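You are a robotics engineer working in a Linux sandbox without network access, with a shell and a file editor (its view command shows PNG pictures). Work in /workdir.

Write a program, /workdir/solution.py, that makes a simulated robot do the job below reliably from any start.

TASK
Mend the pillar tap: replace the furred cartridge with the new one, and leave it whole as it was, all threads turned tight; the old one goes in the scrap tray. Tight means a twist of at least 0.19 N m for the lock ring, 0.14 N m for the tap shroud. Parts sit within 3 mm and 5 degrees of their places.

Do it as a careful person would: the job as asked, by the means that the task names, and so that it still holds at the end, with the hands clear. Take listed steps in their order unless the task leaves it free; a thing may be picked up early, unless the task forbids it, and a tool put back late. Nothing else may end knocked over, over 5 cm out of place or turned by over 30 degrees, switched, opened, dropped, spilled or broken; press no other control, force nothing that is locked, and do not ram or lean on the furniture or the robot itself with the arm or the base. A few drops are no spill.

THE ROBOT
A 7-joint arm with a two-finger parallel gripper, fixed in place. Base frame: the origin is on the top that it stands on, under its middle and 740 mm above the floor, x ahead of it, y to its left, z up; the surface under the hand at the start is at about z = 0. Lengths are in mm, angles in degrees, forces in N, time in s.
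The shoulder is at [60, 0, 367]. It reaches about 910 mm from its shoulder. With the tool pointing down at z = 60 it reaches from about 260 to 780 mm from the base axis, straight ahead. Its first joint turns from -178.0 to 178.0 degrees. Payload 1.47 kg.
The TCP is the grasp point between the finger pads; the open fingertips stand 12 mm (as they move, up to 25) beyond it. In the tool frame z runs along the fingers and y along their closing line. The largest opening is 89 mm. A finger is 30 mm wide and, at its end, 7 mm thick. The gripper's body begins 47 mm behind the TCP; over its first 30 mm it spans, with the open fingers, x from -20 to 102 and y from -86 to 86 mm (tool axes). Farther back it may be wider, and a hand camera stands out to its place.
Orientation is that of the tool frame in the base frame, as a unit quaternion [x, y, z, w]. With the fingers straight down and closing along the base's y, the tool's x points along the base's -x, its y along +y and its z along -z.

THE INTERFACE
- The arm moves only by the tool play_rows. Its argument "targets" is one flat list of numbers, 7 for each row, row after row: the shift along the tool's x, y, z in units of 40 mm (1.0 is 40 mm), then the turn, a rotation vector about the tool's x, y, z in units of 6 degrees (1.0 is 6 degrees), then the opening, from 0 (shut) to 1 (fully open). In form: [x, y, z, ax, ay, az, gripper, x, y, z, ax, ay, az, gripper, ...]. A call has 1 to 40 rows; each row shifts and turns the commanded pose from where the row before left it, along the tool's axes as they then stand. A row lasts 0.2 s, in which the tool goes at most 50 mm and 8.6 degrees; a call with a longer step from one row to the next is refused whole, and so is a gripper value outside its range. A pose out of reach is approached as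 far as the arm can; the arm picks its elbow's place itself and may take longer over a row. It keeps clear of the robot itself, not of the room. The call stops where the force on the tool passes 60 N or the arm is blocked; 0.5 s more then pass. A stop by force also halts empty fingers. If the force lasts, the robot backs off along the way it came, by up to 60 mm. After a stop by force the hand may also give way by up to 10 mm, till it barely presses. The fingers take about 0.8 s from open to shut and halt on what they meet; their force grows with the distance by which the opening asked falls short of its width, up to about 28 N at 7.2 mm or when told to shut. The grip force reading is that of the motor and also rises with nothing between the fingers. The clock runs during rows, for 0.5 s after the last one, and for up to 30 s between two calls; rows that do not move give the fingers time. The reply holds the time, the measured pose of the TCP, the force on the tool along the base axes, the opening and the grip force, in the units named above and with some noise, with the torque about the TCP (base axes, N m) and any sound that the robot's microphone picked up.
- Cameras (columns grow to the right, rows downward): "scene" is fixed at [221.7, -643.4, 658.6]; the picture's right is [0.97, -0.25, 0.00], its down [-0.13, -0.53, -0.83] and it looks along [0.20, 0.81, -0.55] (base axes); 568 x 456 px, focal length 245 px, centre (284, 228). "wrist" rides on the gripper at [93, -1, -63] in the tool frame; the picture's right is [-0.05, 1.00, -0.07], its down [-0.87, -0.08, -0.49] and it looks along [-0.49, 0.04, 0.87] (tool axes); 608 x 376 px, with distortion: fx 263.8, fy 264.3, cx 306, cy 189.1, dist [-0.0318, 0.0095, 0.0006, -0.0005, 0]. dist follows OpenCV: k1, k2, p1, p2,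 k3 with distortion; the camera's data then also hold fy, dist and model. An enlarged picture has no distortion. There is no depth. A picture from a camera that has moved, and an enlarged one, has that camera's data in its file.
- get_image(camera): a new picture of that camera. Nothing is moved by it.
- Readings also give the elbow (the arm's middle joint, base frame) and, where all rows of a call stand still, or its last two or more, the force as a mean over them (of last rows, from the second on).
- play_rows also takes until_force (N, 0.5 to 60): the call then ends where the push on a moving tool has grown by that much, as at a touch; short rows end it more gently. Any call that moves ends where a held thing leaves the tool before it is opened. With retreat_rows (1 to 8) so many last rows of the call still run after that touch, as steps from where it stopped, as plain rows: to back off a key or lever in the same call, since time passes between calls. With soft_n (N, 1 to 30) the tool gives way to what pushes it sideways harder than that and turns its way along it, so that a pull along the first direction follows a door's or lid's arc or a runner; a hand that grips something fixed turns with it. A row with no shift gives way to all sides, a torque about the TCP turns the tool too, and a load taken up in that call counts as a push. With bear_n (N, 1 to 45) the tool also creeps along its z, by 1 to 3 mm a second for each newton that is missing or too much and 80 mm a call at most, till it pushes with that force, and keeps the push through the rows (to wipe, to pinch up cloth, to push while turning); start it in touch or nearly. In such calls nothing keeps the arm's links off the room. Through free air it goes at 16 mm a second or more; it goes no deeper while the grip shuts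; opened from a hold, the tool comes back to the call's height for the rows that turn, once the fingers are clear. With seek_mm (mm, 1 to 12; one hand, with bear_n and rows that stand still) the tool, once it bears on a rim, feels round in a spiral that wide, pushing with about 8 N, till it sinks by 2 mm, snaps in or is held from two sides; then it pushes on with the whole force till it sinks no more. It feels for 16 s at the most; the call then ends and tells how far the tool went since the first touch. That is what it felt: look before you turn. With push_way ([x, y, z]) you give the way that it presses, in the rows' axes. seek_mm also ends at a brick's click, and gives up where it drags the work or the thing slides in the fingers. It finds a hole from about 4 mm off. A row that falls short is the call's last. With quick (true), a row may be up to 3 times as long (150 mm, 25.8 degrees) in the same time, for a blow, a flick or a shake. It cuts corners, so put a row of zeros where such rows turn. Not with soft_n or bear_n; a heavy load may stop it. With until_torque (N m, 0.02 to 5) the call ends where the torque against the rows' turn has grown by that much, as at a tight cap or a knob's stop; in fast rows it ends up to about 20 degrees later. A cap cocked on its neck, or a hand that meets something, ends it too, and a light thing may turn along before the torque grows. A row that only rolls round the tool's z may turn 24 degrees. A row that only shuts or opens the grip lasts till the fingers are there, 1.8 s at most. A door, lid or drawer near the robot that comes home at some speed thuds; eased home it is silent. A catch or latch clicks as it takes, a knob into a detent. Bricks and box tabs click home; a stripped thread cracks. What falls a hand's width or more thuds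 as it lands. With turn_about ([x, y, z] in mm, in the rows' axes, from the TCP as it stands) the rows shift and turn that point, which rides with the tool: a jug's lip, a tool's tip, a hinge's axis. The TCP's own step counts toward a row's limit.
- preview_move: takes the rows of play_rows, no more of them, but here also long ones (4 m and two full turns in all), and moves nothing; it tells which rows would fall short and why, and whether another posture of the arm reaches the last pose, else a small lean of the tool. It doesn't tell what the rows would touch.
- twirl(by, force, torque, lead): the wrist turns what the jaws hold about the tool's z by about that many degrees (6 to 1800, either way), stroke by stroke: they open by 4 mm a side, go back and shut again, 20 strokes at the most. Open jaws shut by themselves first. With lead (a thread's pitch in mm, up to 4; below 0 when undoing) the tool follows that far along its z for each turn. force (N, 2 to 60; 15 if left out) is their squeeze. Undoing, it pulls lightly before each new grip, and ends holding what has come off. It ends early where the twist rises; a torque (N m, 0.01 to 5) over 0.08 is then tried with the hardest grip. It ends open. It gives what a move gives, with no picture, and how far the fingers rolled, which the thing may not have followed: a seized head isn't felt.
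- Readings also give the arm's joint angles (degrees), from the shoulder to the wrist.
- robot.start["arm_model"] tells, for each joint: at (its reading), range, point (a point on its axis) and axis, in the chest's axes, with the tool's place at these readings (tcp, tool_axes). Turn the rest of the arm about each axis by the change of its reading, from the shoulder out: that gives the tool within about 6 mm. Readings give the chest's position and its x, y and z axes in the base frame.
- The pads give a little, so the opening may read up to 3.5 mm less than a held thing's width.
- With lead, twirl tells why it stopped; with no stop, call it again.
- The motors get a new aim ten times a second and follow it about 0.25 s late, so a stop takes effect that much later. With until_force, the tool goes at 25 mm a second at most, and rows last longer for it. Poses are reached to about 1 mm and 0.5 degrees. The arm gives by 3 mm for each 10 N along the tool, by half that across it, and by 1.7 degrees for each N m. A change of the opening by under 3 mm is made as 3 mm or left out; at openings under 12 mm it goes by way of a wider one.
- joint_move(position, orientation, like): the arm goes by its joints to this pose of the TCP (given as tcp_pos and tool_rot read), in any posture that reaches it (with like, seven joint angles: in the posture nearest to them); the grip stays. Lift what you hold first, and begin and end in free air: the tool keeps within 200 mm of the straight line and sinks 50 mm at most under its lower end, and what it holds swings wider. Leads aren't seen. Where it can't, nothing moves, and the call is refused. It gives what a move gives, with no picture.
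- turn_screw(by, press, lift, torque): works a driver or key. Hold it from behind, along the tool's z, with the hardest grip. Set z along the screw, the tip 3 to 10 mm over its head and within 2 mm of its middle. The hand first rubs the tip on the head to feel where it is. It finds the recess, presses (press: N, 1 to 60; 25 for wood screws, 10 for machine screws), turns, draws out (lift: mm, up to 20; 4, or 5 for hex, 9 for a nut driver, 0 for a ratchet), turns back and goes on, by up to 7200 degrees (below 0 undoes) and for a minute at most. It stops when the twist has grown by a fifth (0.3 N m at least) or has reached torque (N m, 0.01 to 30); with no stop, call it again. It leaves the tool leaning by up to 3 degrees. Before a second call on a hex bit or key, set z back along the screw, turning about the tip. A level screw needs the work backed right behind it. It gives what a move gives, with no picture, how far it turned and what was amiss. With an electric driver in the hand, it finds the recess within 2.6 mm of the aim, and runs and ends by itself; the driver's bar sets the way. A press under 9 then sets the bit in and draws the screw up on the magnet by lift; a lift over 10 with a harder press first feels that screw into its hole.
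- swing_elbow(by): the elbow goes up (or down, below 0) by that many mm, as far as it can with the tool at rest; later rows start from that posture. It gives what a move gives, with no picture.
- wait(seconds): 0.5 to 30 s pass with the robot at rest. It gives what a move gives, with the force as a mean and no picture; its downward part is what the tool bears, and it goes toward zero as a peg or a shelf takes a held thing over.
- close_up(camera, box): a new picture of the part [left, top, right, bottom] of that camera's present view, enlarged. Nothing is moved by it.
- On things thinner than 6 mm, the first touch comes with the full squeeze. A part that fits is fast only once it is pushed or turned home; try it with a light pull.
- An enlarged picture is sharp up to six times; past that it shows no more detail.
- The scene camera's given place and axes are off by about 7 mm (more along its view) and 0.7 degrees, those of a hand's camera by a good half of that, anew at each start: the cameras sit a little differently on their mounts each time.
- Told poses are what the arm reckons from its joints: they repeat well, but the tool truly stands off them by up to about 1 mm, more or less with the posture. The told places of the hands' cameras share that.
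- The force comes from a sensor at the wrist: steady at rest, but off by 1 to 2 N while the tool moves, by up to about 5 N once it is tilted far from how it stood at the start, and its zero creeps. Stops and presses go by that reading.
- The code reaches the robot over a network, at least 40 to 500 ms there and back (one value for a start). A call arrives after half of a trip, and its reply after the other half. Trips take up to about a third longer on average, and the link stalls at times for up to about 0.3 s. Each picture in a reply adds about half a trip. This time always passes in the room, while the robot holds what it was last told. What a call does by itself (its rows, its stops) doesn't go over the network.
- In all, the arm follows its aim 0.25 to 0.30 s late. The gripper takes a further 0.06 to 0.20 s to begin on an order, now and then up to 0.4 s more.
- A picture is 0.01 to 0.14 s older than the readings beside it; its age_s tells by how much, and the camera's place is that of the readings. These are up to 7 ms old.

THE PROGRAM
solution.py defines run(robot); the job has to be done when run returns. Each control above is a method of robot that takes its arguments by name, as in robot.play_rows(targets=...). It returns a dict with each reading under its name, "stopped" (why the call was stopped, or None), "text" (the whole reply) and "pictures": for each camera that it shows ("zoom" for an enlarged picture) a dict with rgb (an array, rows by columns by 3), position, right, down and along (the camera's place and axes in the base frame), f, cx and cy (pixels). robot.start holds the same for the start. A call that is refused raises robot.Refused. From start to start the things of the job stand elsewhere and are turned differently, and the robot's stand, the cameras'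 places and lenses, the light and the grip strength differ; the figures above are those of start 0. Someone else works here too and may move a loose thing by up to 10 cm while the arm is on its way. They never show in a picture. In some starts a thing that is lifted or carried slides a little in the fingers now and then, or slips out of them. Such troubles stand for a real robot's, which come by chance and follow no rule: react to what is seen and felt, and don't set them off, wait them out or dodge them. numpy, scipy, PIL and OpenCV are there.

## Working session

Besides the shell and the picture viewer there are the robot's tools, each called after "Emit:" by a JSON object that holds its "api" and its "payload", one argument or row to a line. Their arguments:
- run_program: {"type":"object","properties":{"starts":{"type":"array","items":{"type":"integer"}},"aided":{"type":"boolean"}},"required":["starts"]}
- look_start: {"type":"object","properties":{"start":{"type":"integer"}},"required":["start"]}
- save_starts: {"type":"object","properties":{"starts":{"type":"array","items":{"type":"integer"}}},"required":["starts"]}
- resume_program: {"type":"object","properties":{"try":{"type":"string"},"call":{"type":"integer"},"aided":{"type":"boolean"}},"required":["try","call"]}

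Start 0 reads:
t: 0.0
tcp_pos: [455.4, -85.1, 383.2]
tool_rot: [0.001, 1.0, 0.0, 0.001]
wrist_force: [0.0, 0.0, -0.2]
wrist_torque: [-0.01, -0.01, 0.0]
width: 88.8
finger_force: 0.1
joint angles: [-98.0, -47.4, 62.3, 119.5, 40.8, 87.9, 132.6]
elbow: [133.9, 190.9, 582.9]
chest position: [0.0, -0.0, 367.1]
chest axes: [[1.0, -0.0002, 0.0], [0.0002, 1.0, 0.0], [0.0, 0.0, 1.0]]
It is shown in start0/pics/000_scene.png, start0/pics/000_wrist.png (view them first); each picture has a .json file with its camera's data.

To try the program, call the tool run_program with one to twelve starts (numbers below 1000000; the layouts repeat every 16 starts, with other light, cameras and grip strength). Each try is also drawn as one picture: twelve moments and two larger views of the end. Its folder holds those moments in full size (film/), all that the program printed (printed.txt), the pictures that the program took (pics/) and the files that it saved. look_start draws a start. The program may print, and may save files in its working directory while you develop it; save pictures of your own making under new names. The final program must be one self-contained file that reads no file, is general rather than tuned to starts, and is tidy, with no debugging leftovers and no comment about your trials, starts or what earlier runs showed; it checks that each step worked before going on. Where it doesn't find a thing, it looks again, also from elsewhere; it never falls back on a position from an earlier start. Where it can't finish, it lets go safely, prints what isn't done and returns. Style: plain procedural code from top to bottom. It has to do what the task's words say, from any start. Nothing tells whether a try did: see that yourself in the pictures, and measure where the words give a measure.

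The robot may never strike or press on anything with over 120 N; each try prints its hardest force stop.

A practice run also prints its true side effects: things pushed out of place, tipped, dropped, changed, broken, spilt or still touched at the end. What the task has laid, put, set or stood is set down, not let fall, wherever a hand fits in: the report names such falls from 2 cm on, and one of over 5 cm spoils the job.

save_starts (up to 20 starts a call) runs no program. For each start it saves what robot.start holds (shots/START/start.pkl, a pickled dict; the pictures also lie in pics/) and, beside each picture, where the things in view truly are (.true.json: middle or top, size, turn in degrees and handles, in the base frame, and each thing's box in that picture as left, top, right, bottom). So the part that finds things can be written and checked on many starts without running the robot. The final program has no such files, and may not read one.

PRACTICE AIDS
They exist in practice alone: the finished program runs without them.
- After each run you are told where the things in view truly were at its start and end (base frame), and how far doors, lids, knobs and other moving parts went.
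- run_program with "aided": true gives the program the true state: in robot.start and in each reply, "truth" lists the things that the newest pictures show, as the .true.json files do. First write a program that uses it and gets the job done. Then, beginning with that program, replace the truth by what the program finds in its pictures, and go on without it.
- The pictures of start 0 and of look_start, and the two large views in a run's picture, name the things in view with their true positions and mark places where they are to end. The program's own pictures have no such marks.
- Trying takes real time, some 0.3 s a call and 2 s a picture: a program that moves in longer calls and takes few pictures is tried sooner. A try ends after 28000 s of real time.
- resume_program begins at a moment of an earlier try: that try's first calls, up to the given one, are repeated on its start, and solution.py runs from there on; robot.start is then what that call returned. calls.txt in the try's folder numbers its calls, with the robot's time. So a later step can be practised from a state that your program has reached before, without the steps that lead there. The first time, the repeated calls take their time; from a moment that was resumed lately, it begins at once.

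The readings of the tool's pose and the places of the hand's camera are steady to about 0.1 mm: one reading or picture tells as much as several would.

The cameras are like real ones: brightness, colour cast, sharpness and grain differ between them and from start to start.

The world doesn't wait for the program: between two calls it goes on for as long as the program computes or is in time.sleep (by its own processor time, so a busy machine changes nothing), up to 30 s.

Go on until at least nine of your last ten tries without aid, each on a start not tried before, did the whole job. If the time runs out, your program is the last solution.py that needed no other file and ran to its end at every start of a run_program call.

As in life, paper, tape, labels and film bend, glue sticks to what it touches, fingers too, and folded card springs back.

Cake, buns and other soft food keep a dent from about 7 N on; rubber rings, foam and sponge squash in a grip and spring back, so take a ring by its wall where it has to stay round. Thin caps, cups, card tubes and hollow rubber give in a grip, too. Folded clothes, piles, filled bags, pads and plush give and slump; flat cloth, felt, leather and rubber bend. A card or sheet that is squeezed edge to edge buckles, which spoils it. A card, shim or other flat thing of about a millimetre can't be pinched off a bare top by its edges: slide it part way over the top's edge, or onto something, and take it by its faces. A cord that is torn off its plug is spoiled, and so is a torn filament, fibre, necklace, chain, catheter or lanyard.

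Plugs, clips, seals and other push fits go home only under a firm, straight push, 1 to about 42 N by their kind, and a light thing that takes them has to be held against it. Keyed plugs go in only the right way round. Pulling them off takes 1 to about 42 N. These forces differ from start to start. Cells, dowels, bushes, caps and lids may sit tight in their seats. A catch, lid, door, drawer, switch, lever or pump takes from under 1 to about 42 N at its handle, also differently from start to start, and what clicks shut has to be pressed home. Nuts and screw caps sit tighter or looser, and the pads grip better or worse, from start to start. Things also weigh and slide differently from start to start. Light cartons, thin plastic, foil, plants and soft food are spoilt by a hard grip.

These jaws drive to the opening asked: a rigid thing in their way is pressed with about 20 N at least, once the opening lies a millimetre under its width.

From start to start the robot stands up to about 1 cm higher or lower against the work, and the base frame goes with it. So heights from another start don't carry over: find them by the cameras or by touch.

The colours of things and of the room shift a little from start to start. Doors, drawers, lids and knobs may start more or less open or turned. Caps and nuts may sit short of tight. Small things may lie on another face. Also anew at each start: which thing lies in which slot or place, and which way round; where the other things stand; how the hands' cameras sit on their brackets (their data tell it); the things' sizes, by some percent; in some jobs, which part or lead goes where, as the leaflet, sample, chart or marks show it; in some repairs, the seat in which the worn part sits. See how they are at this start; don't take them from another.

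```bash
cd /workdir; ls -laR . | head -50; cat start0/pics/*.json; nproc; free -g; python3 -V
```

```text
.:
total 16
drwxr-xr-x  4 agent agent 4096 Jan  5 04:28 .
drwxr-xr-x 22 root  root  4096 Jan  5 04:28 ..
drwxr-xr-x  2 agent agent 4096 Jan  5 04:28 pics
drwxr-xr-x  3 agent agent 4096 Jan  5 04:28 start0

./pics:
total 8
drwxr-xr-x 2 agent agent 4096 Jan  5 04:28 .
drwxr-xr-x 4 agent agent 4096 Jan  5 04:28 ..

./start0:
total 12
drwxr-xr-x 3 agent agent 4096 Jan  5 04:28 .
drwxr-xr-x 4 agent agent 4096 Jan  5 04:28 ..
drwxr-xr-x 2 agent agent 4096 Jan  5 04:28 pics

./start0/pics:
total 576
drwxr-xr-x 2 agent agent   4096 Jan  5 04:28 .
drwxr-xr-x 3 agent agent   4096 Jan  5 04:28 ..
-rw-r--r-- 1 agent agent    195 Jan  1  1970 000_scene.json
-rw-r--r-- 1 agent agent 294024 Jan  1  1970 000_scene.png
-rw-r--r-- 1 agent agent    274 Jan  1  1970 000_wrist.json
-rw-r--r-- 1 agent agent 275785 Jan  1  1970 000_wrist.png
{"position": [221.7, -643.4, 658.6], "right": [0.9695, -0.2452, 0.0], "down": [-0.1349, -0.5335, -0.835], "along": [0.2047, 0.8095, -0.5503], "f": 245.3, "cx": 284.0, "cy": 228.0, "age_s": 0.064}{"position": [363.3, -86.6, 446.2], "right": [0.0519, 0.9958, 0.0751], "down": [0.8682, -0.0821, 0.4894], "along": [0.4935, 0.0398, -0.8688], "f": 263.8, "cx": 306.0, "cy": 189.1, "fy": 264.3, "dist": [-0.0318, 0.0095, 0.0006, -0.0005, 0], "model": "radial", "age_s": 0.031}2
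               total        used        free      shared  buff/cache   available
Mem:               3           0           3           0           0           3
Swap:              0           0           0
Python 3.13.15
```

View /workdir/start0/pics/000_scene.png

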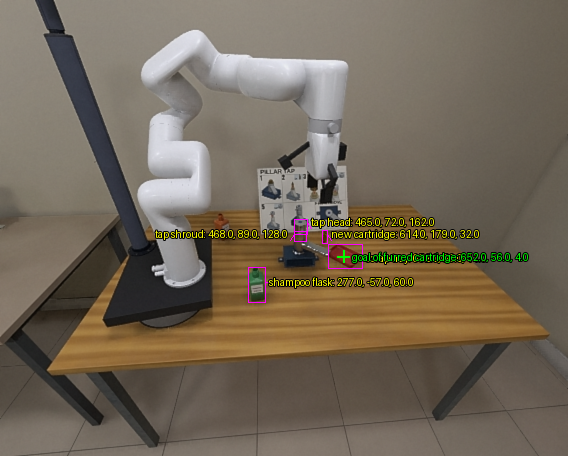

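View /workdir/start0/pics/000_wrist.png

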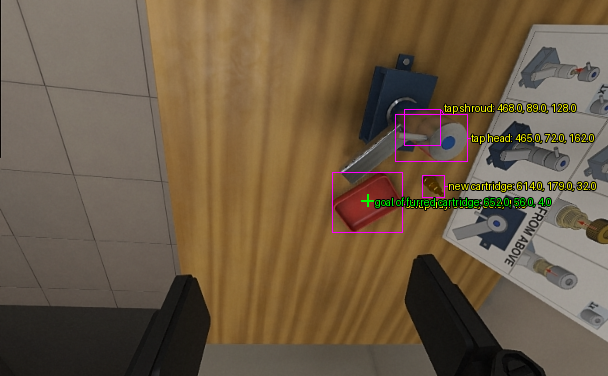

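Emit:
{"api": "save_starts", "payload": {
  "starts": [0,1,2,3,4,5,6,7,8,9,10,11,12,13,14,15]
}}

```text
shots/0: start.pkl, pics/000_scene.true.json, pics/000_wrist.true.json
shots/1: start.pkl, pics/000_scene.true.json, pics/000_wrist.true.json
shots/2: start.pkl, pics/000_scene.true.json, pics/000_wrist.true.json
shots/3: start.pkl, pics/000_scene.true.json, pics/000_wrist.true.json
shots/4: start.pkl, pics/000_scene.true.json, pics/000_wrist.true.json
shots/5: start.pkl, pics/000_scene.true.json, pics/000_wrist.true.json
shots/6: start.pkl, pics/000_scene.true.json, pics/000_wrist.true.json
shots/7: start.pkl, pics/000_scene.true.json, pics/000_wrist.true.json
shots/8: start.pkl, pics/000_scene.true.json, pics/000_wrist.true.json
shots/9: start.pkl, pics/000_scene.true.json, pics/000_wrist.true.json
shots/10: start.pkl, pics/000_scene.true.json, pics/000_wrist.true.json
shots/11: start.pkl, pics/000_scene.true.json, pics/000_wrist.true.json
shots/12: start.pkl, pics/000_scene.true.json, pics/000_wrist.true.json
shots/13: start.pkl, pics/000_scene.true.json, pics/000_wrist.true.json
shots/14: start.pkl, pics/000_scene.true.json, pics/000_wrist.true.json
shots/15: start.pkl, pics/000_scene.true.json, pics/000_wrist.true.json
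```

```bash
cd /workdir; ls -R shots/0; cat shots/0/pics/000_scene.true.json; echo; cat shots/0/pics/000_wrist.true.json; echo; python3 -c "
import pickle
d=pickle.load(open('shots/0/start.pkl','rb'))
for k,v in d.items():
    if k=='pictures':
        for c,p in v.items():
            print(c,{a:(b if a!='rgb' else b.shape) for a,b in p.items()})
    else: print(k,v)
"; pip list 2>/dev/null
```

```text
shots/0:
pics
start.pkl

shots/0/pics:
000_scene.json
000_scene.png
000_scene.true.json
000_wrist.json
000_wrist.png
000_wrist.true.json
{"time_s": 0.0, "things": [{"name": "new cartridge", "centre": [614.0, 179.0, 32.0], "size": [21.0, 21.0, 64.0], "yaw": -95.0, "tilt": 0, "foot_top_z": [0.0, 64.0], "box": [322, 230, 327, 243]}, {"name": "tap shroud", "centre": [468.0, 89.0, 128.0], "size": [46.0, 46.0, 33.0], "yaw": 137.0, "tilt": 0, "foot_top_z": [112.0, 145.0], "box": [294, 231, 306, 241]}, {"name": "tap head", "centre": [465.0, 72.0, 162.0], "size": [47.0, 82.0, 34.0], "yaw": -10.0, "tilt": 0, "foot_top_z": [145.0, 180.0], "box": [294, 219, 307, 234]}, {"name": "scrap tray", "top": [652.0, 56.0, 4.0], "size": [115.0, 80.0], "yaw": 122.0}, {"name": "shampoo flask", "centre": [277.0, -57.0, 60.0], "size": [50.0, 50.0, 120.0], "yaw": -4.0, "tilt": 0, "foot_top_z": [0.0, 120.0], "box": [248, 267, 265, 302]}, {"name": "scrap tray", "centre": [652.0, 56.0, 11.0], "size": [121.0, 86.0, 23.0], "yaw": 122.0, "tilt": 0, "foot_top_z": [0.0, 23.0], "box": [328, 244, 362, 268]}]}
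{"time_s": 0.0, "things": [{"name": "new cartridge", "centre": [614.0, 179.0, 32.0], "size": [21.0, 21.0, 64.0], "yaw": -95.0, "tilt": 0, "foot_top_z": [0.0, 64.0], "box": [422, 175, 444, 197]}, {"name": "tap shroud", "centre": [468.0, 89.0, 128.0], "size": [46.0, 46.0, 33.0], "yaw": 137.0, "tilt": 0, "foot_top_z": [112.0, 145.0], "box": [404, 109, 440, 145]}, {"name": "tap head", "centre": [465.0, 72.0, 162.0], "size": [47.0, 82.0, 34.0], "yaw": -10.0, "tilt": 0, "foot_top_z": [145.0, 180.0], "box": [395, 114, 467, 161]}, {"name": "scrap tray", "top": [652.0, 56.0, 4.0], "size": [115.0, 80.0], "yaw": 122.0}, {"name": "shampoo flask", "centre": [277.0, -57.0, 60.0], "size": [50.0, 50.0, 120.0], "yaw": -4.0, "tilt": 0, "foot_top_z": [0.0, 120.0]}, {"name": "scrap tray", "centre": [652.0, 56.0, 11.0], "size": [121.0, 86.0, 23.0], "yaw": 122.0, "tilt": 0, "foot_top_z": [0.0, 23.0], "box": [332, 172, 402, 232]}]}
stopped None
text t: 0.0
tcp_pos: [455.4, -85.1, 383.2]
tool_rot: [0.001, 1.0, 0.0, 0.001]
wrist_force: [0.0, 0.0, -0.2]
wrist_torque: [-0.01, -0.01, 0.0]
width: 88.8
finger_force: 0.1
joint angles: [-98.0, -47.4, 62.3, 119.5, 40.8, 87.9, 132.6]
elbow: [133.9, 190.9, 582.9]
chest position: [0.0, -0.0, 367.1]
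chest axes: [[1.0, -0.0002, 0.0], [0.0002, 1.0, 0.0], [0.0, 0.0, 1.0]]
t 0.0
tcp_pos [455.4, -85.1, 383.2]
tool_rot [0.001, 1.0, 0.0, 0.001]
wrist_force [0.0, 0.0, -0.2]
wrist_torque [-0.01, -0.01, 0.0]
width 88.8
finger_force 0.1
joint angles [-98.0, -47.4, 62.3, 119.5, 40.8, 87.9, 132.6]
elbow [133.9, 190.9, 582.9]
chest position [0.0, -0.0, 367.1]
chest axes [[1.0, -0.0002, 0.0], [0.0002, 1.0, 0.0], [0.0, 0.0, 1.0]]
scene {'position': array([ 221.7, -643.4,  658.6]), 'right': array([ 0.9695, -0.2452,  0.    ]), 'down': array([-0.1349, -0.5335, -0.835 ]), 'along': array([ 0.2047,  0.8095, -0.5503]), 'f': 245.3, 'cx': 284.0, 'cy': 228.0, 'age_s': 0.064, 'rgb': (456, 568, 3)}
wrist {'position': array([363.3, -86.6, 446.2]), 'right': array([0.0519, 0.9958, 0.0751]), 'down': array([ 0.8682, -0.0821,  0.4894]), 'along': array([ 0.4935,  0.0398, -0.8688]), 'f': 263.8, 'cx': 306.0, 'cy': 189.1, 'fy': 264.3, 'dist': array([-0.0318,  0.0095,  0.0006, -0.0005,  0.    ]), 'model': 'radial', 'age_s': 0.031, 'rgb': (376, 608, 3)}
arm_model {'at': [-97.97, -47.41, 62.31, 119.46, 40.76, 87.91, 132.56], 'range': [[-175.0, 175.0], [-116.0, 118.0], [-175.0, 175.0], [-3.0, 181.0], [-175.0, 175.0], [-95.0, 178.0], [-175.0, 175.0]], 'point': [[60.0, 0.0, 0.0], [60.0, 0.0, 0.0], [89.9, 213.6, 198.3], [133.7, 190.8, 216.3], [403.6, -28.8, 263.0], [403.6, -28.8, 263.0], [455.1, -84.9, 166.1]], 'axis': [[0.0, 0.0, 1.0], [0.9903, -0.1386, 0.0], [0.1021, 0.7291, 0.6767], [0.5433, 0.529, -0.6519], [0.6754, -0.7367, -0.0349], [0.7371, 0.6758, 0.0007], [0.0016, -0.0007, -1.0]], 'slides': [False, False, False, False, False, False, False], 'tcp': [455.4, -85.0, 16.3], 'tool_axes': [[-1.0, 0.0009, -0.0016], [0.0009, 1.0, -0.0007], [0.0016, -0.0007, -1.0]]}
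```

```bash
cd /workdir; python3 -c "
import json,pickle
for s in range(16):
    d=pickle.load(open(f'shots/{s}/start.pkl','rb'))
    print('---',s,d['tcp_pos'],d['tool_rot'],d['joint angles'], d['pictures']['scene']['position'], d['pictures']['scene']['f'], d['pictures']['wrist']['f'])
    for t in json.load(open(f'shots/{s}/pics/000_scene.true.json'))['things']:
        print('  ',{k:v for k,v in t.items() if k not in('box',)})
"; python3 -c "
from PIL import Image
W=Image.new('RGB',(568*4,456*4))
for s in range(16):
    W.paste(Image.open(f'shots/{s}/pics/000_scene.png'),(568*(s%4),456*(s//4)))
W.save('/tmp/scenes.png')
W=Image.new('RGB',(608*4,376*4))
for s in range(16):
    W.paste(Image.open(f'shots/{s}/pics/000_wrist.png'),(608*(s%4),376*(s//4)))
W.save('/tmp/wrists.png')
"; python3 -c "import cv2,scipy,numpy;print(cv2.__version__,scipy.__version__,numpy.__version__)"
```

```text
--- 0 [455.4, -85.1, 383.2] [0.001, 1.0, 0.0, 0.001] [-98.0, -47.4, 62.3, 119.5, 40.8, 87.9, 132.6] [ 221.7 -643.4  658.6] 245.3 263.8
   {'name': 'new cartridge', 'centre': [614.0, 179.0, 32.0], 'size': [21.0, 21.0, 64.0], 'yaw': -95.0, 'tilt': 0, 'foot_top_z': [0.0, 64.0]}
   {'name': 'tap shroud', 'centre': [468.0, 89.0, 128.0], 'size': [46.0, 46.0, 33.0], 'yaw': 137.0, 'tilt': 0, 'foot_top_z': [112.0, 145.0]}
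   {'name': 'tap head', 'centre': [465.0, 72.0, 162.0], 'size': [47.0, 82.0, 34.0], 'yaw': -10.0, 'tilt': 0, 'foot_top_z': [145.0, 180.0]}
   {'name': 'scrap tray', 'top': [652.0, 56.0, 4.0], 'size': [115.0, 80.0], 'yaw': 122.0}
   {'name': 'shampoo flask', 'centre': [277.0, -57.0, 60.0], 'size': [50.0, 50.0, 120.0], 'yaw': -4.0, 'tilt': 0, 'foot_top_z': [0.0, 120.0]}
   {'name': 'scrap tray', 'centre': [652.0, 56.0, 11.0], 'size': [121.0, 86.0, 23.0], 'yaw': 122.0, 'tilt': 0, 'foot_top_z': [0.0, 23.0]}
--- 1 [461.1, -43.9, 355.6] [-0.002, 1.0, 0.0, 0.0] [-93.1, -50.3, 64.6, 123.0, 44.2, 85.9, 136.1] [ 403.9 -496.2  809.4] 253.1 269.2
   {'name': 'new cartridge', 'centre': [462.0, 184.0, 25.0], 'size': [21.0, 21.0, 65.0], 'yaw': -49.0, 'tilt': 0, 'foot_top_z': [-7.0, 58.0]}
   {'name': 'tap shroud', 'centre': [364.0, 108.0, 122.0], 'size': [47.0, 47.0, 34.0], 'yaw': 98.0, 'tilt': 0, 'foot_top_z': [106.0, 139.0]}
   {'name': 'tap head', 'centre': [367.0, 91.0, 157.0], 'size': [48.0, 83.0, 35.0], 'yaw': 10.0, 'tilt': 0, 'foot_top_z': [140.0, 174.0]}
   {'name': 'scrap tray', 'top': [546.0, 108.0, -3.0], 'size': [114.0, 90.0], 'yaw': -14.0}
   {'name': 'shampoo flask', 'centre': [293.0, -141.0, 53.0], 'size': [50.0, 50.0, 120.0], 'yaw': -17.0, 'tilt': 0, 'foot_top_z': [-7.0, 113.0]}
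   {'name': 'scrap tray', 'centre': [546.0, 108.0, 6.0], 'size': [120.0, 96.0, 26.0], 'yaw': -14.0, 'tilt': 0, 'foot_top_z': [-7.0, 19.0]}
--- 2 [442.6, -32.8, 360.6] [0.0, 1.0, 0.0, 0.0] [75.9, -48.5, -60.3, 126.2, -40.8, 84.8, -148.9] [ 223. -647.  806.] 234.7 283.0
   {'name': 'new cartridge', 'centre': [431.0, -306.0, 23.0], 'size': [21.0, 21.0, 65.0], 'yaw': -110.0, 'tilt': 0, 'foot_top_z': [-10.0, 55.0]}
   {'name': 'tap shroud', 'centre': [297.0, -276.0, 119.0], 'size': [47.0, 47.0, 34.0], 'yaw': -43.0, 'tilt': 0, 'foot_top_z': [103.0, 136.0]}
   {'name': 'tap head', 'centre': [285.0, -289.0, 155.0], 'size': [48.0, 83.0, 35.0], 'yaw': -43.0, 'tilt': 0, 'foot_top_z': [137.0, 172.0]}
   {'name': 'scrap tray', 'top': [355.0, -423.0, -6.0], 'size': [113.0, 79.0], 'yaw': 124.0}
   {'name': 'leaflet', 'centre': [483.0, -51.0, 117.0], 'size': [400.0, 183.0, 253.0], 'yaw': -48.0, 'tilt': 0, 'foot_top_z': [-10.0, 243.0]}
   {'name': 'hand wash flask', 'centre': [184.0, 66.0, 50.0], 'size': [50.0, 50.0, 120.0], 'yaw': -11.0, 'tilt': 0, 'foot_top_z': [-10.0, 110.0]}
--- 3 [372.0, 383.4, 384.8] [-0.001, 1.0, -0.002, 0.001] [44.2, 3.1, 6.9, 103.7, -0.6, 73.2, -128.8] [ 397.8 -643.   815.4] 257.4 275.0
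   {'name': 'new cartridge', 'centre': [657.0, 156.0, 31.0], 'size': [20.0, 20.0, 62.0], 'yaw': -118.0, 'tilt': 0, 'foot_top_z': [0.0, 61.0]}
   {'name': 'tap shroud', 'centre': [503.0, 98.0, 122.0], 'size': [44.0, 44.0, 32.0], 'yaw': 159.0, 'tilt': 0, 'foot_top_z': [107.0, 138.0]}
   {'name': 'tap head', 'centre': [502.0, 81.0, 155.0], 'size': [45.0, 79.0, 33.0], 'yaw': -2.0, 'tilt': 0, 'foot_top_z': [139.0, 171.0]}
   {'name': 'scrap tray', 'top': [787.0, 95.0, 4.0], 'size': [117.0, 84.0], 'yaw': 15.0}
   {'name': 'hand wash flask', 'centre': [285.0, 300.0, 60.0], 'size': [50.0, 50.0, 120.0], 'yaw': 33.0, 'tilt': 0, 'foot_top_z': [0.0, 120.0]}
   {'name': 'leaflet', 'centre': [604.0, 345.0, 124.0], 'size': [393.0, 180.0, 248.0], 'yaw': -15.0, 'tilt': 0, 'foot_top_z': [0.0, 248.0]}
--- 4 [80.0, 483.2, 390.1] [0.0, 1.0, -0.001, 0.0] [81.9, 1.0, 5.7, 105.4, -0.1, 73.7, -92.3] [ 395.9 -496.1  815.5] 211.9 277.6
   {'name': 'new cartridge', 'centre': [70.0, 599.0, 31.0], 'size': [21.0, 21.0, 64.0], 'yaw': -175.0, 'tilt': 0, 'foot_top_z': [-1.0, 63.0]}
   {'name': 'tap shroud', 'centre': [126.0, 639.0, 126.0], 'size': [46.0, 46.0, 33.0], 'yaw': -76.0, 'tilt': 0, 'foot_top_z': [109.0, 142.0]}
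   {'name': 'tap head', 'centre': [109.0, 634.0, 160.0], 'size': [47.0, 82.0, 34.0], 'yaw': -76.0, 'tilt': 0, 'foot_top_z': [143.0, 177.0]}
   {'name': 'scrap tray', 'top': [126.0, 362.0, 3.0], 'size': [109.0, 87.0], 'yaw': -88.0}
   {'name': 'scrap tray', 'centre': [126.0, 362.0, 10.0], 'size': [115.0, 93.0, 23.0], 'yaw': -88.0, 'tilt': 0, 'foot_top_z': [-1.0, 22.0]}
   {'name': 'leaflet', 'centre': [347.0, 608.0, 129.0], 'size': [413.0, 190.0, 261.0], 'yaw': -74.0, 'tilt': 0, 'foot_top_z': [-1.0, 260.0]}
--- 5 [363.5, -6.9, 436.5] [0.0, 1.0, 0.0, 0.0] [75.5, -59.9, -42.4, 126.1, -36.8, 102.6, -138.5] [400.1 643.8 651.4] 260.3 252.1
   {'name': 'new cartridge', 'centre': [333.0, 347.0, 24.0], 'size': [22.0, 22.0, 67.0], 'yaw': 176.0, 'tilt': 0, 'foot_top_z': [-9.0, 58.0]}
   {'name': 'tap shroud', 'centre': [340.0, 269.0, 124.0], 'size': [48.0, 48.0, 34.0], 'yaw': -150.0, 'tilt': 0, 'foot_top_z': [107.0, 141.0]}
   {'name': 'tap head', 'centre': [350.0, 254.0, 159.0], 'size': [49.0, 85.0, 35.0], 'yaw': 33.0, 'tilt': 0, 'foot_top_z': [141.0, 177.0]}
   {'name': 'scrap tray', 'top': [529.0, 336.0, -5.0], 'size': [119.0, 87.0], 'yaw': -75.0}
   {'name': 'shampoo flask', 'centre': [298.0, 54.0, 51.0], 'size': [50.0, 50.0, 120.0], 'yaw': 10.0, 'tilt': 0, 'foot_top_z': [-9.0, 111.0]}
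--- 6 [374.3, 115.2, 401.4] [0.001, 1.0, 0.0, 0.0] [70.3, -38.0, -37.5, 130.2, -22.1, 82.2, -137.6] [ 399.  -494.5  812.7] 261.5 240.8
   {'name': 'new cartridge', 'centre': [592.0, 31.0, 28.0], 'size': [21.0, 21.0, 64.0], 'yaw': 161.0, 'tilt': 0, 'foot_top_z': [-4.0, 60.0]}
   {'name': 'tap shroud', 'centre': [419.0, 78.0, 124.0], 'size': [46.0, 46.0, 33.0], 'yaw': 162.0, 'tilt': 0, 'foot_top_z': [107.0, 141.0]}
   {'name': 'tap head', 'centre': [418.0, 60.0, 158.0], 'size': [47.0, 82.0, 34.0], 'yaw': -4.0, 'tilt': 0, 'foot_top_z': [141.0, 175.0]}
   {'name': 'scrap tray', 'top': [656.0, -21.0, -1.0], 'size': [109.0, 78.0], 'yaw': 84.0}
   {'name': 'leaflet', 'centre': [539.0, 291.0, 132.0], 'size': [431.0, 198.0, 272.0], 'yaw': -18.0, 'tilt': 0, 'foot_top_z': [-4.0, 268.0]}
--- 7 [442.7, 251.7, 350.2] [0.0, 1.0, 0.0, 0.0] [28.1, -3.1, 5.2, 116.5, 0.3, 66.5, -146.9] [ 220.8 -644.2  812.8] 243.4 267.3
   {'name': 'new cartridge', 'centre': [391.0, 44.0, 29.0], 'size': [20.0, 20.0, 62.0], 'yaw': 56.0, 'tilt': 0, 'foot_top_z': [-2.0, 61.0]}
   {'name': 'tap shroud', 'centre': [438.0, -16.0, 122.0], 'size': [45.0, 45.0, 32.0], 'yaw': 36.0, 'tilt': 0, 'foot_top_z': [106.0, 138.0]}
   {'name': 'tap head', 'centre': [436.0, -33.0, 156.0], 'size': [46.0, 80.0, 33.0], 'yaw': -5.0, 'tilt': 0, 'foot_top_z': [139.0, 172.0]}
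   {'name': 'scrap tray', 'top': [574.0, 40.0, 2.0], 'size': [123.0, 82.0], 'yaw': -114.0}
   {'name': 'leaflet', 'centre': [544.0, 263.0, 134.0], 'size': [431.0, 198.0, 273.0], 'yaw': -6.0, 'tilt': 0, 'foot_top_z': [-2.0, 271.0]}
   {'name': 'hand wash flask', 'centre': [228.0, 179.0, 58.0], 'size': [50.0, 50.0, 120.0], 'yaw': 64.0, 'tilt': 0, 'foot_top_z': [-2.0, 118.0]}
   {'name': 'scrap tray', 'centre': [574.0, 40.0, 11.0], 'size': [129.0, 88.0, 25.0], 'yaw': -114.0, 'tilt': 0, 'foot_top_z': [-2.0, 23.0]}
--- 8 [415.0, -204.3, 332.0] [0.0, 1.0, 0.0, -0.001] [-39.8, -11.6, 9.3, 128.3, 2.1, 63.3, 148.3] [ 400.3 -643.8  648.7] 273.5 282.1
   {'name': 'new cartridge', 'centre': [461.0, -5.0, 24.0], 'size': [21.0, 21.0, 63.0], 'yaw': -173.0, 'tilt': 0, 'foot_top_z': [-8.0, 56.0]}
   {'name': 'tap shroud', 'centre': [529.0, 82.0, 119.0], 'size': [46.0, 46.0, 33.0], 'yaw': -109.0, 'tilt': 0, 'foot_top_z': [103.0, 135.0]}
   {'name': 'tap head', 'centre': [531.0, 65.0, 152.0], 'size': [47.0, 81.0, 34.0], 'yaw': 7.0, 'tilt': 0, 'foot_top_z': [135.0, 169.0]}
   {'name': 'scrap tray', 'top': [721.0, 184.0, -3.0], 'size': [112.0, 82.0], 'yaw': -80.0}
   {'name': 'shampoo flask', 'centre': [434.0, -174.0, 52.0], 'size': [50.0, 50.0, 120.0], 'yaw': 20.0, 'tilt': 0, 'foot_top_z': [-8.0, 112.0]}
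--- 9 [386.2, 255.3, 378.5] [0.0, 1.0, 0.0, 0.001] [40.4, -12.3, -2.1, 121.4, -0.5, 70.8, -141.5] [400.4 496.5 809.9] 227.2 278.7
   {'name': 'new cartridge', 'centre': [494.0, 367.0, 30.0], 'size': [20.0, 20.0, 60.0], 'yaw': -50.0, 'tilt': 0, 'foot_top_z': [0.0, 60.0]}
   {'name': 'tap shroud', 'centre': [505.0, 270.0, 120.0], 'size': [43.0, 43.0, 31.0], 'yaw': -141.0, 'tilt': 0, 'foot_top_z': [105.0, 136.0]}
   {'name': 'tap head', 'centre': [508.0, 254.0, 152.0], 'size': [44.0, 77.0, 32.0], 'yaw': 11.0, 'tilt': 0, 'foot_top_z': [136.0, 168.0]}
   {'name': 'scrap tray', 'top': [717.0, 214.0, 4.0], 'size': [117.0, 89.0], 'yaw': 22.0}
   {'name': 'hand wash flask', 'centre': [241.0, 388.0, 60.0], 'size': [50.0, 50.0, 120.0], 'yaw': 48.0, 'tilt': 0, 'foot_top_z': [0.0, 120.0]}
   {'name': 'shampoo flask', 'centre': [381.0, 4.0, 60.0], 'size': [50.0, 50.0, 120.0], 'yaw': 47.0, 'tilt': 0, 'foot_top_z': [0.0, 120.0]}
--- 10 [410.9, 241.9, 424.8] [0.0, 1.0, 0.0, 0.0] [40.6, -10.4, -5.4, 112.0, -1.0, 78.4, -144.6] [  56.2 -497.1  804.4] 258.1 277.2
   {'name': 'new cartridge', 'centre': [405.0, 153.0, 22.0], 'size': [20.0, 20.0, 60.0], 'yaw': 162.0, 'tilt': 0, 'foot_top_z': [-8.0, 52.0]}
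   {'name': 'tap shroud', 'centre': [470.0, 264.0, 111.0], 'size': [43.0, 43.0, 31.0], 'yaw': 101.0, 'tilt': 0, 'foot_top_z': [96.0, 127.0]}
   {'name': 'tap head', 'centre': [474.0, 248.0, 143.0], 'size': [44.0, 77.0, 32.0], 'yaw': 13.0, 'tilt': 0, 'foot_top_z': [127.0, 159.0]}
   {'name': 'scrap tray', 'top': [742.0, 305.0, -4.0], 'size': [111.0, 88.0], 'yaw': 30.0}
   {'name': 'shampoo flask', 'centre': [400.0, 51.0, 52.0], 'size': [50.0, 50.0, 120.0], 'yaw': 18.0, 'tilt': 0, 'foot_top_z': [-8.0, 112.0]}
   {'name': 'leaflet', 'centre': [496.0, 482.0, 116.0], 'size': [393.0, 180.0, 248.0], 'yaw': 14.0, 'tilt': 0, 'foot_top_z': [-8.0, 240.0]}
--- 11 [383.1, 258.1, 418.1] [0.0, 1.0, 0.001, 0.0] [41.6, -12.9, -2.6, 115.5, -0.5, 77.2, -140.9] [ 399.5 -643.3  667.1] 282.7 287.5
   {'name': 'new cartridge', 'centre': [615.0, -55.0, 33.0], 'size': [23.0, 23.0, 69.0], 'yaw': 151.0, 'tilt': 0, 'foot_top_z': [-1.0, 67.0]}
   {'name': 'tap shroud', 'centre': [501.0, -100.0, 135.0], 'size': [49.0, 49.0, 35.0], 'yaw': -12.0, 'tilt': 0, 'foot_top_z': [117.0, 152.0]}
   {'name': 'tap head', 'centre': [498.0, -118.0, 172.0], 'size': [50.0, 88.0, 36.0], 'yaw': -12.0, 'tilt': 0, 'foot_top_z': [154.0, 190.0]}
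   {'name': 'scrap tray', 'top': [779.0, -225.0, 3.0], 'size': [123.0, 91.0], 'yaw': -167.0}
   {'name': 'hand wash flask', 'centre': [270.0, 151.0, 59.0], 'size': [50.0, 50.0, 120.0], 'yaw': 10.0, 'tilt': 0, 'foot_top_z': [-1.0, 119.0]}
--- 12 [371.9, 123.6, 380.0] [0.001, 1.0, 0.001, 0.0] [67.7, -36.2, -36.1, 133.7, -20.8, 77.7, -138.1] [ 398.4 -492.5  817.1] 222.1 256.0
   {'name': 'new cartridge', 'centre': [784.0, 215.0, 31.0], 'size': [20.0, 20.0, 62.0], 'yaw': -107.0, 'tilt': 0, 'foot_top_z': [0.0, 62.0]}
   {'name': 'tap shroud', 'centre': [499.0, 175.0, 124.0], 'size': [45.0, 45.0, 32.0], 'yaw': -157.0, 'tilt': 0, 'foot_top_z': [108.0, 140.0]}
   {'name': 'tap head', 'centre': [502.0, 158.0, 157.0], 'size': [46.0, 80.0, 33.0], 'yaw': 12.0, 'tilt': 0, 'foot_top_z': [141.0, 174.0]}
   {'name': 'scrap tray', 'top': [676.0, 237.0, 4.0], 'size': [106.0, 85.0], 'yaw': 121.0}
   {'name': 'shampoo flask', 'centre': [397.0, -16.0, 60.0], 'size': [50.0, 50.0, 120.0], 'yaw': 2.0, 'tilt': 0, 'foot_top_z': [0.0, 120.0]}
   {'name': 'hand wash flask', 'centre': [170.0, 301.0, 60.0], 'size': [50.0, 50.0, 120.0], 'yaw': 22.0, 'tilt': 0, 'foot_top_z': [0.0, 120.0]}
   {'name': 'leaflet', 'centre': [419.0, 461.0, 131.0], 'size': [417.0, 191.0, 263.0], 'yaw': 8.0, 'tilt': 0, 'foot_top_z': [0.0, 263.0]}
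--- 13 [374.9, -113.0, 427.8] [0.001, 1.0, 0.0, 0.0] [-92.9, -51.1, 46.3, 124.1, 34.4, 95.3, 124.1] [ 400.9 -645.1  804.9] 221.8 278.6
   {'name': 'new cartridge', 'centre': [645.0, 12.0, 23.0], 'size': [20.0, 20.0, 62.0], 'yaw': -178.0, 'tilt': 0, 'foot_top_z': [-8.0, 54.0]}
   {'name': 'tap shroud', 'centre': [461.0, 9.0, 114.0], 'size': [44.0, 44.0, 32.0], 'yaw': -10.0, 'tilt': 0, 'foot_top_z': [99.0, 130.0]}
   {'name': 'tap head', 'centre': [458.0, -8.0, 148.0], 'size': [45.0, 79.0, 33.0], 'yaw': -10.0, 'tilt': 0, 'foot_top_z': [131.0, 164.0]}
   {'name': 'scrap tray', 'top': [688.0, -108.0, -4.0], 'size': [112.0, 84.0], 'yaw': 90.0}
   {'name': 'shampoo flask', 'centre': [259.0, -211.0, 52.0], 'size': [50.0, 50.0, 120.0], 'yaw': -79.0, 'tilt': 0, 'foot_top_z': [-8.0, 112.0]}
--- 14 [346.7, -182.9, 447.0] [0.002, 1.0, -0.001, 0.0] [-40.4, -26.9, 6.0, 122.6, 2.7, 84.1, 144.9] [ 223.2 -495.6  652.5] 226.1 238.8
   {'name': 'new cartridge', 'centre': [315.0, -324.0, 28.0], 'size': [21.0, 21.0, 66.0], 'yaw': -162.0, 'tilt': 0, 'foot_top_z': [-5.0, 61.0]}
   {'name': 'tap shroud', 'centre': [434.0, -279.0, 125.0], 'size': [47.0, 47.0, 34.0], 'yaw': -155.0, 'tilt': 0, 'foot_top_z': [108.0, 142.0]}
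   {'name': 'tap head', 'centre': [437.0, -261.0, 160.0], 'size': [48.0, 84.0, 35.0], 'yaw': 169.0, 'tilt': 0, 'foot_top_z': [143.0, 178.0]}
   {'name': 'scrap tray', 'top': [192.0, -306.0, -1.0], 'size': [114.0, 80.0], 'yaw': 151.0}
--- 15 [437.4, 181.9, 432.8] [0.0, 1.0, 0.001, 0.001] [67.9, -15.1, -36.6, 111.9, -9.1, 80.3, -146.3] [225.  497.6 654.6] 190.4 261.6
   {'name': 'new cartridge', 'centre': [459.0, 294.0, 28.0], 'size': [22.0, 22.0, 67.0], 'yaw': -40.0, 'tilt': 0, 'foot_top_z': [-5.0, 61.0]}
   {'name': 'tap shroud', 'centre': [436.0, 373.0, 127.0], 'size': [48.0, 48.0, 34.0], 'yaw': -73.0, 'tilt': 0, 'foot_top_z': [110.0, 144.0]}
   {'name': 'tap head', 'centre': [426.0, 388.0, 163.0], 'size': [49.0, 85.0, 35.0], 'yaw': -148.0, 'tilt': 0, 'foot_top_z': [145.0, 180.0]}
   {'name': 'scrap tray', 'top': [280.0, 351.0, -1.0], 'size': [119.0, 86.0], 'yaw': 83.0}
   {'name': 'leaflet', 'centre': [466.0, 89.0, 118.0], 'size': [391.0, 179.0, 247.0], 'yaw': -161.0, 'tilt': 0, 'foot_top_z': [-5.0, 242.0]}
4.12.0 1.16.1 2.3.5
```

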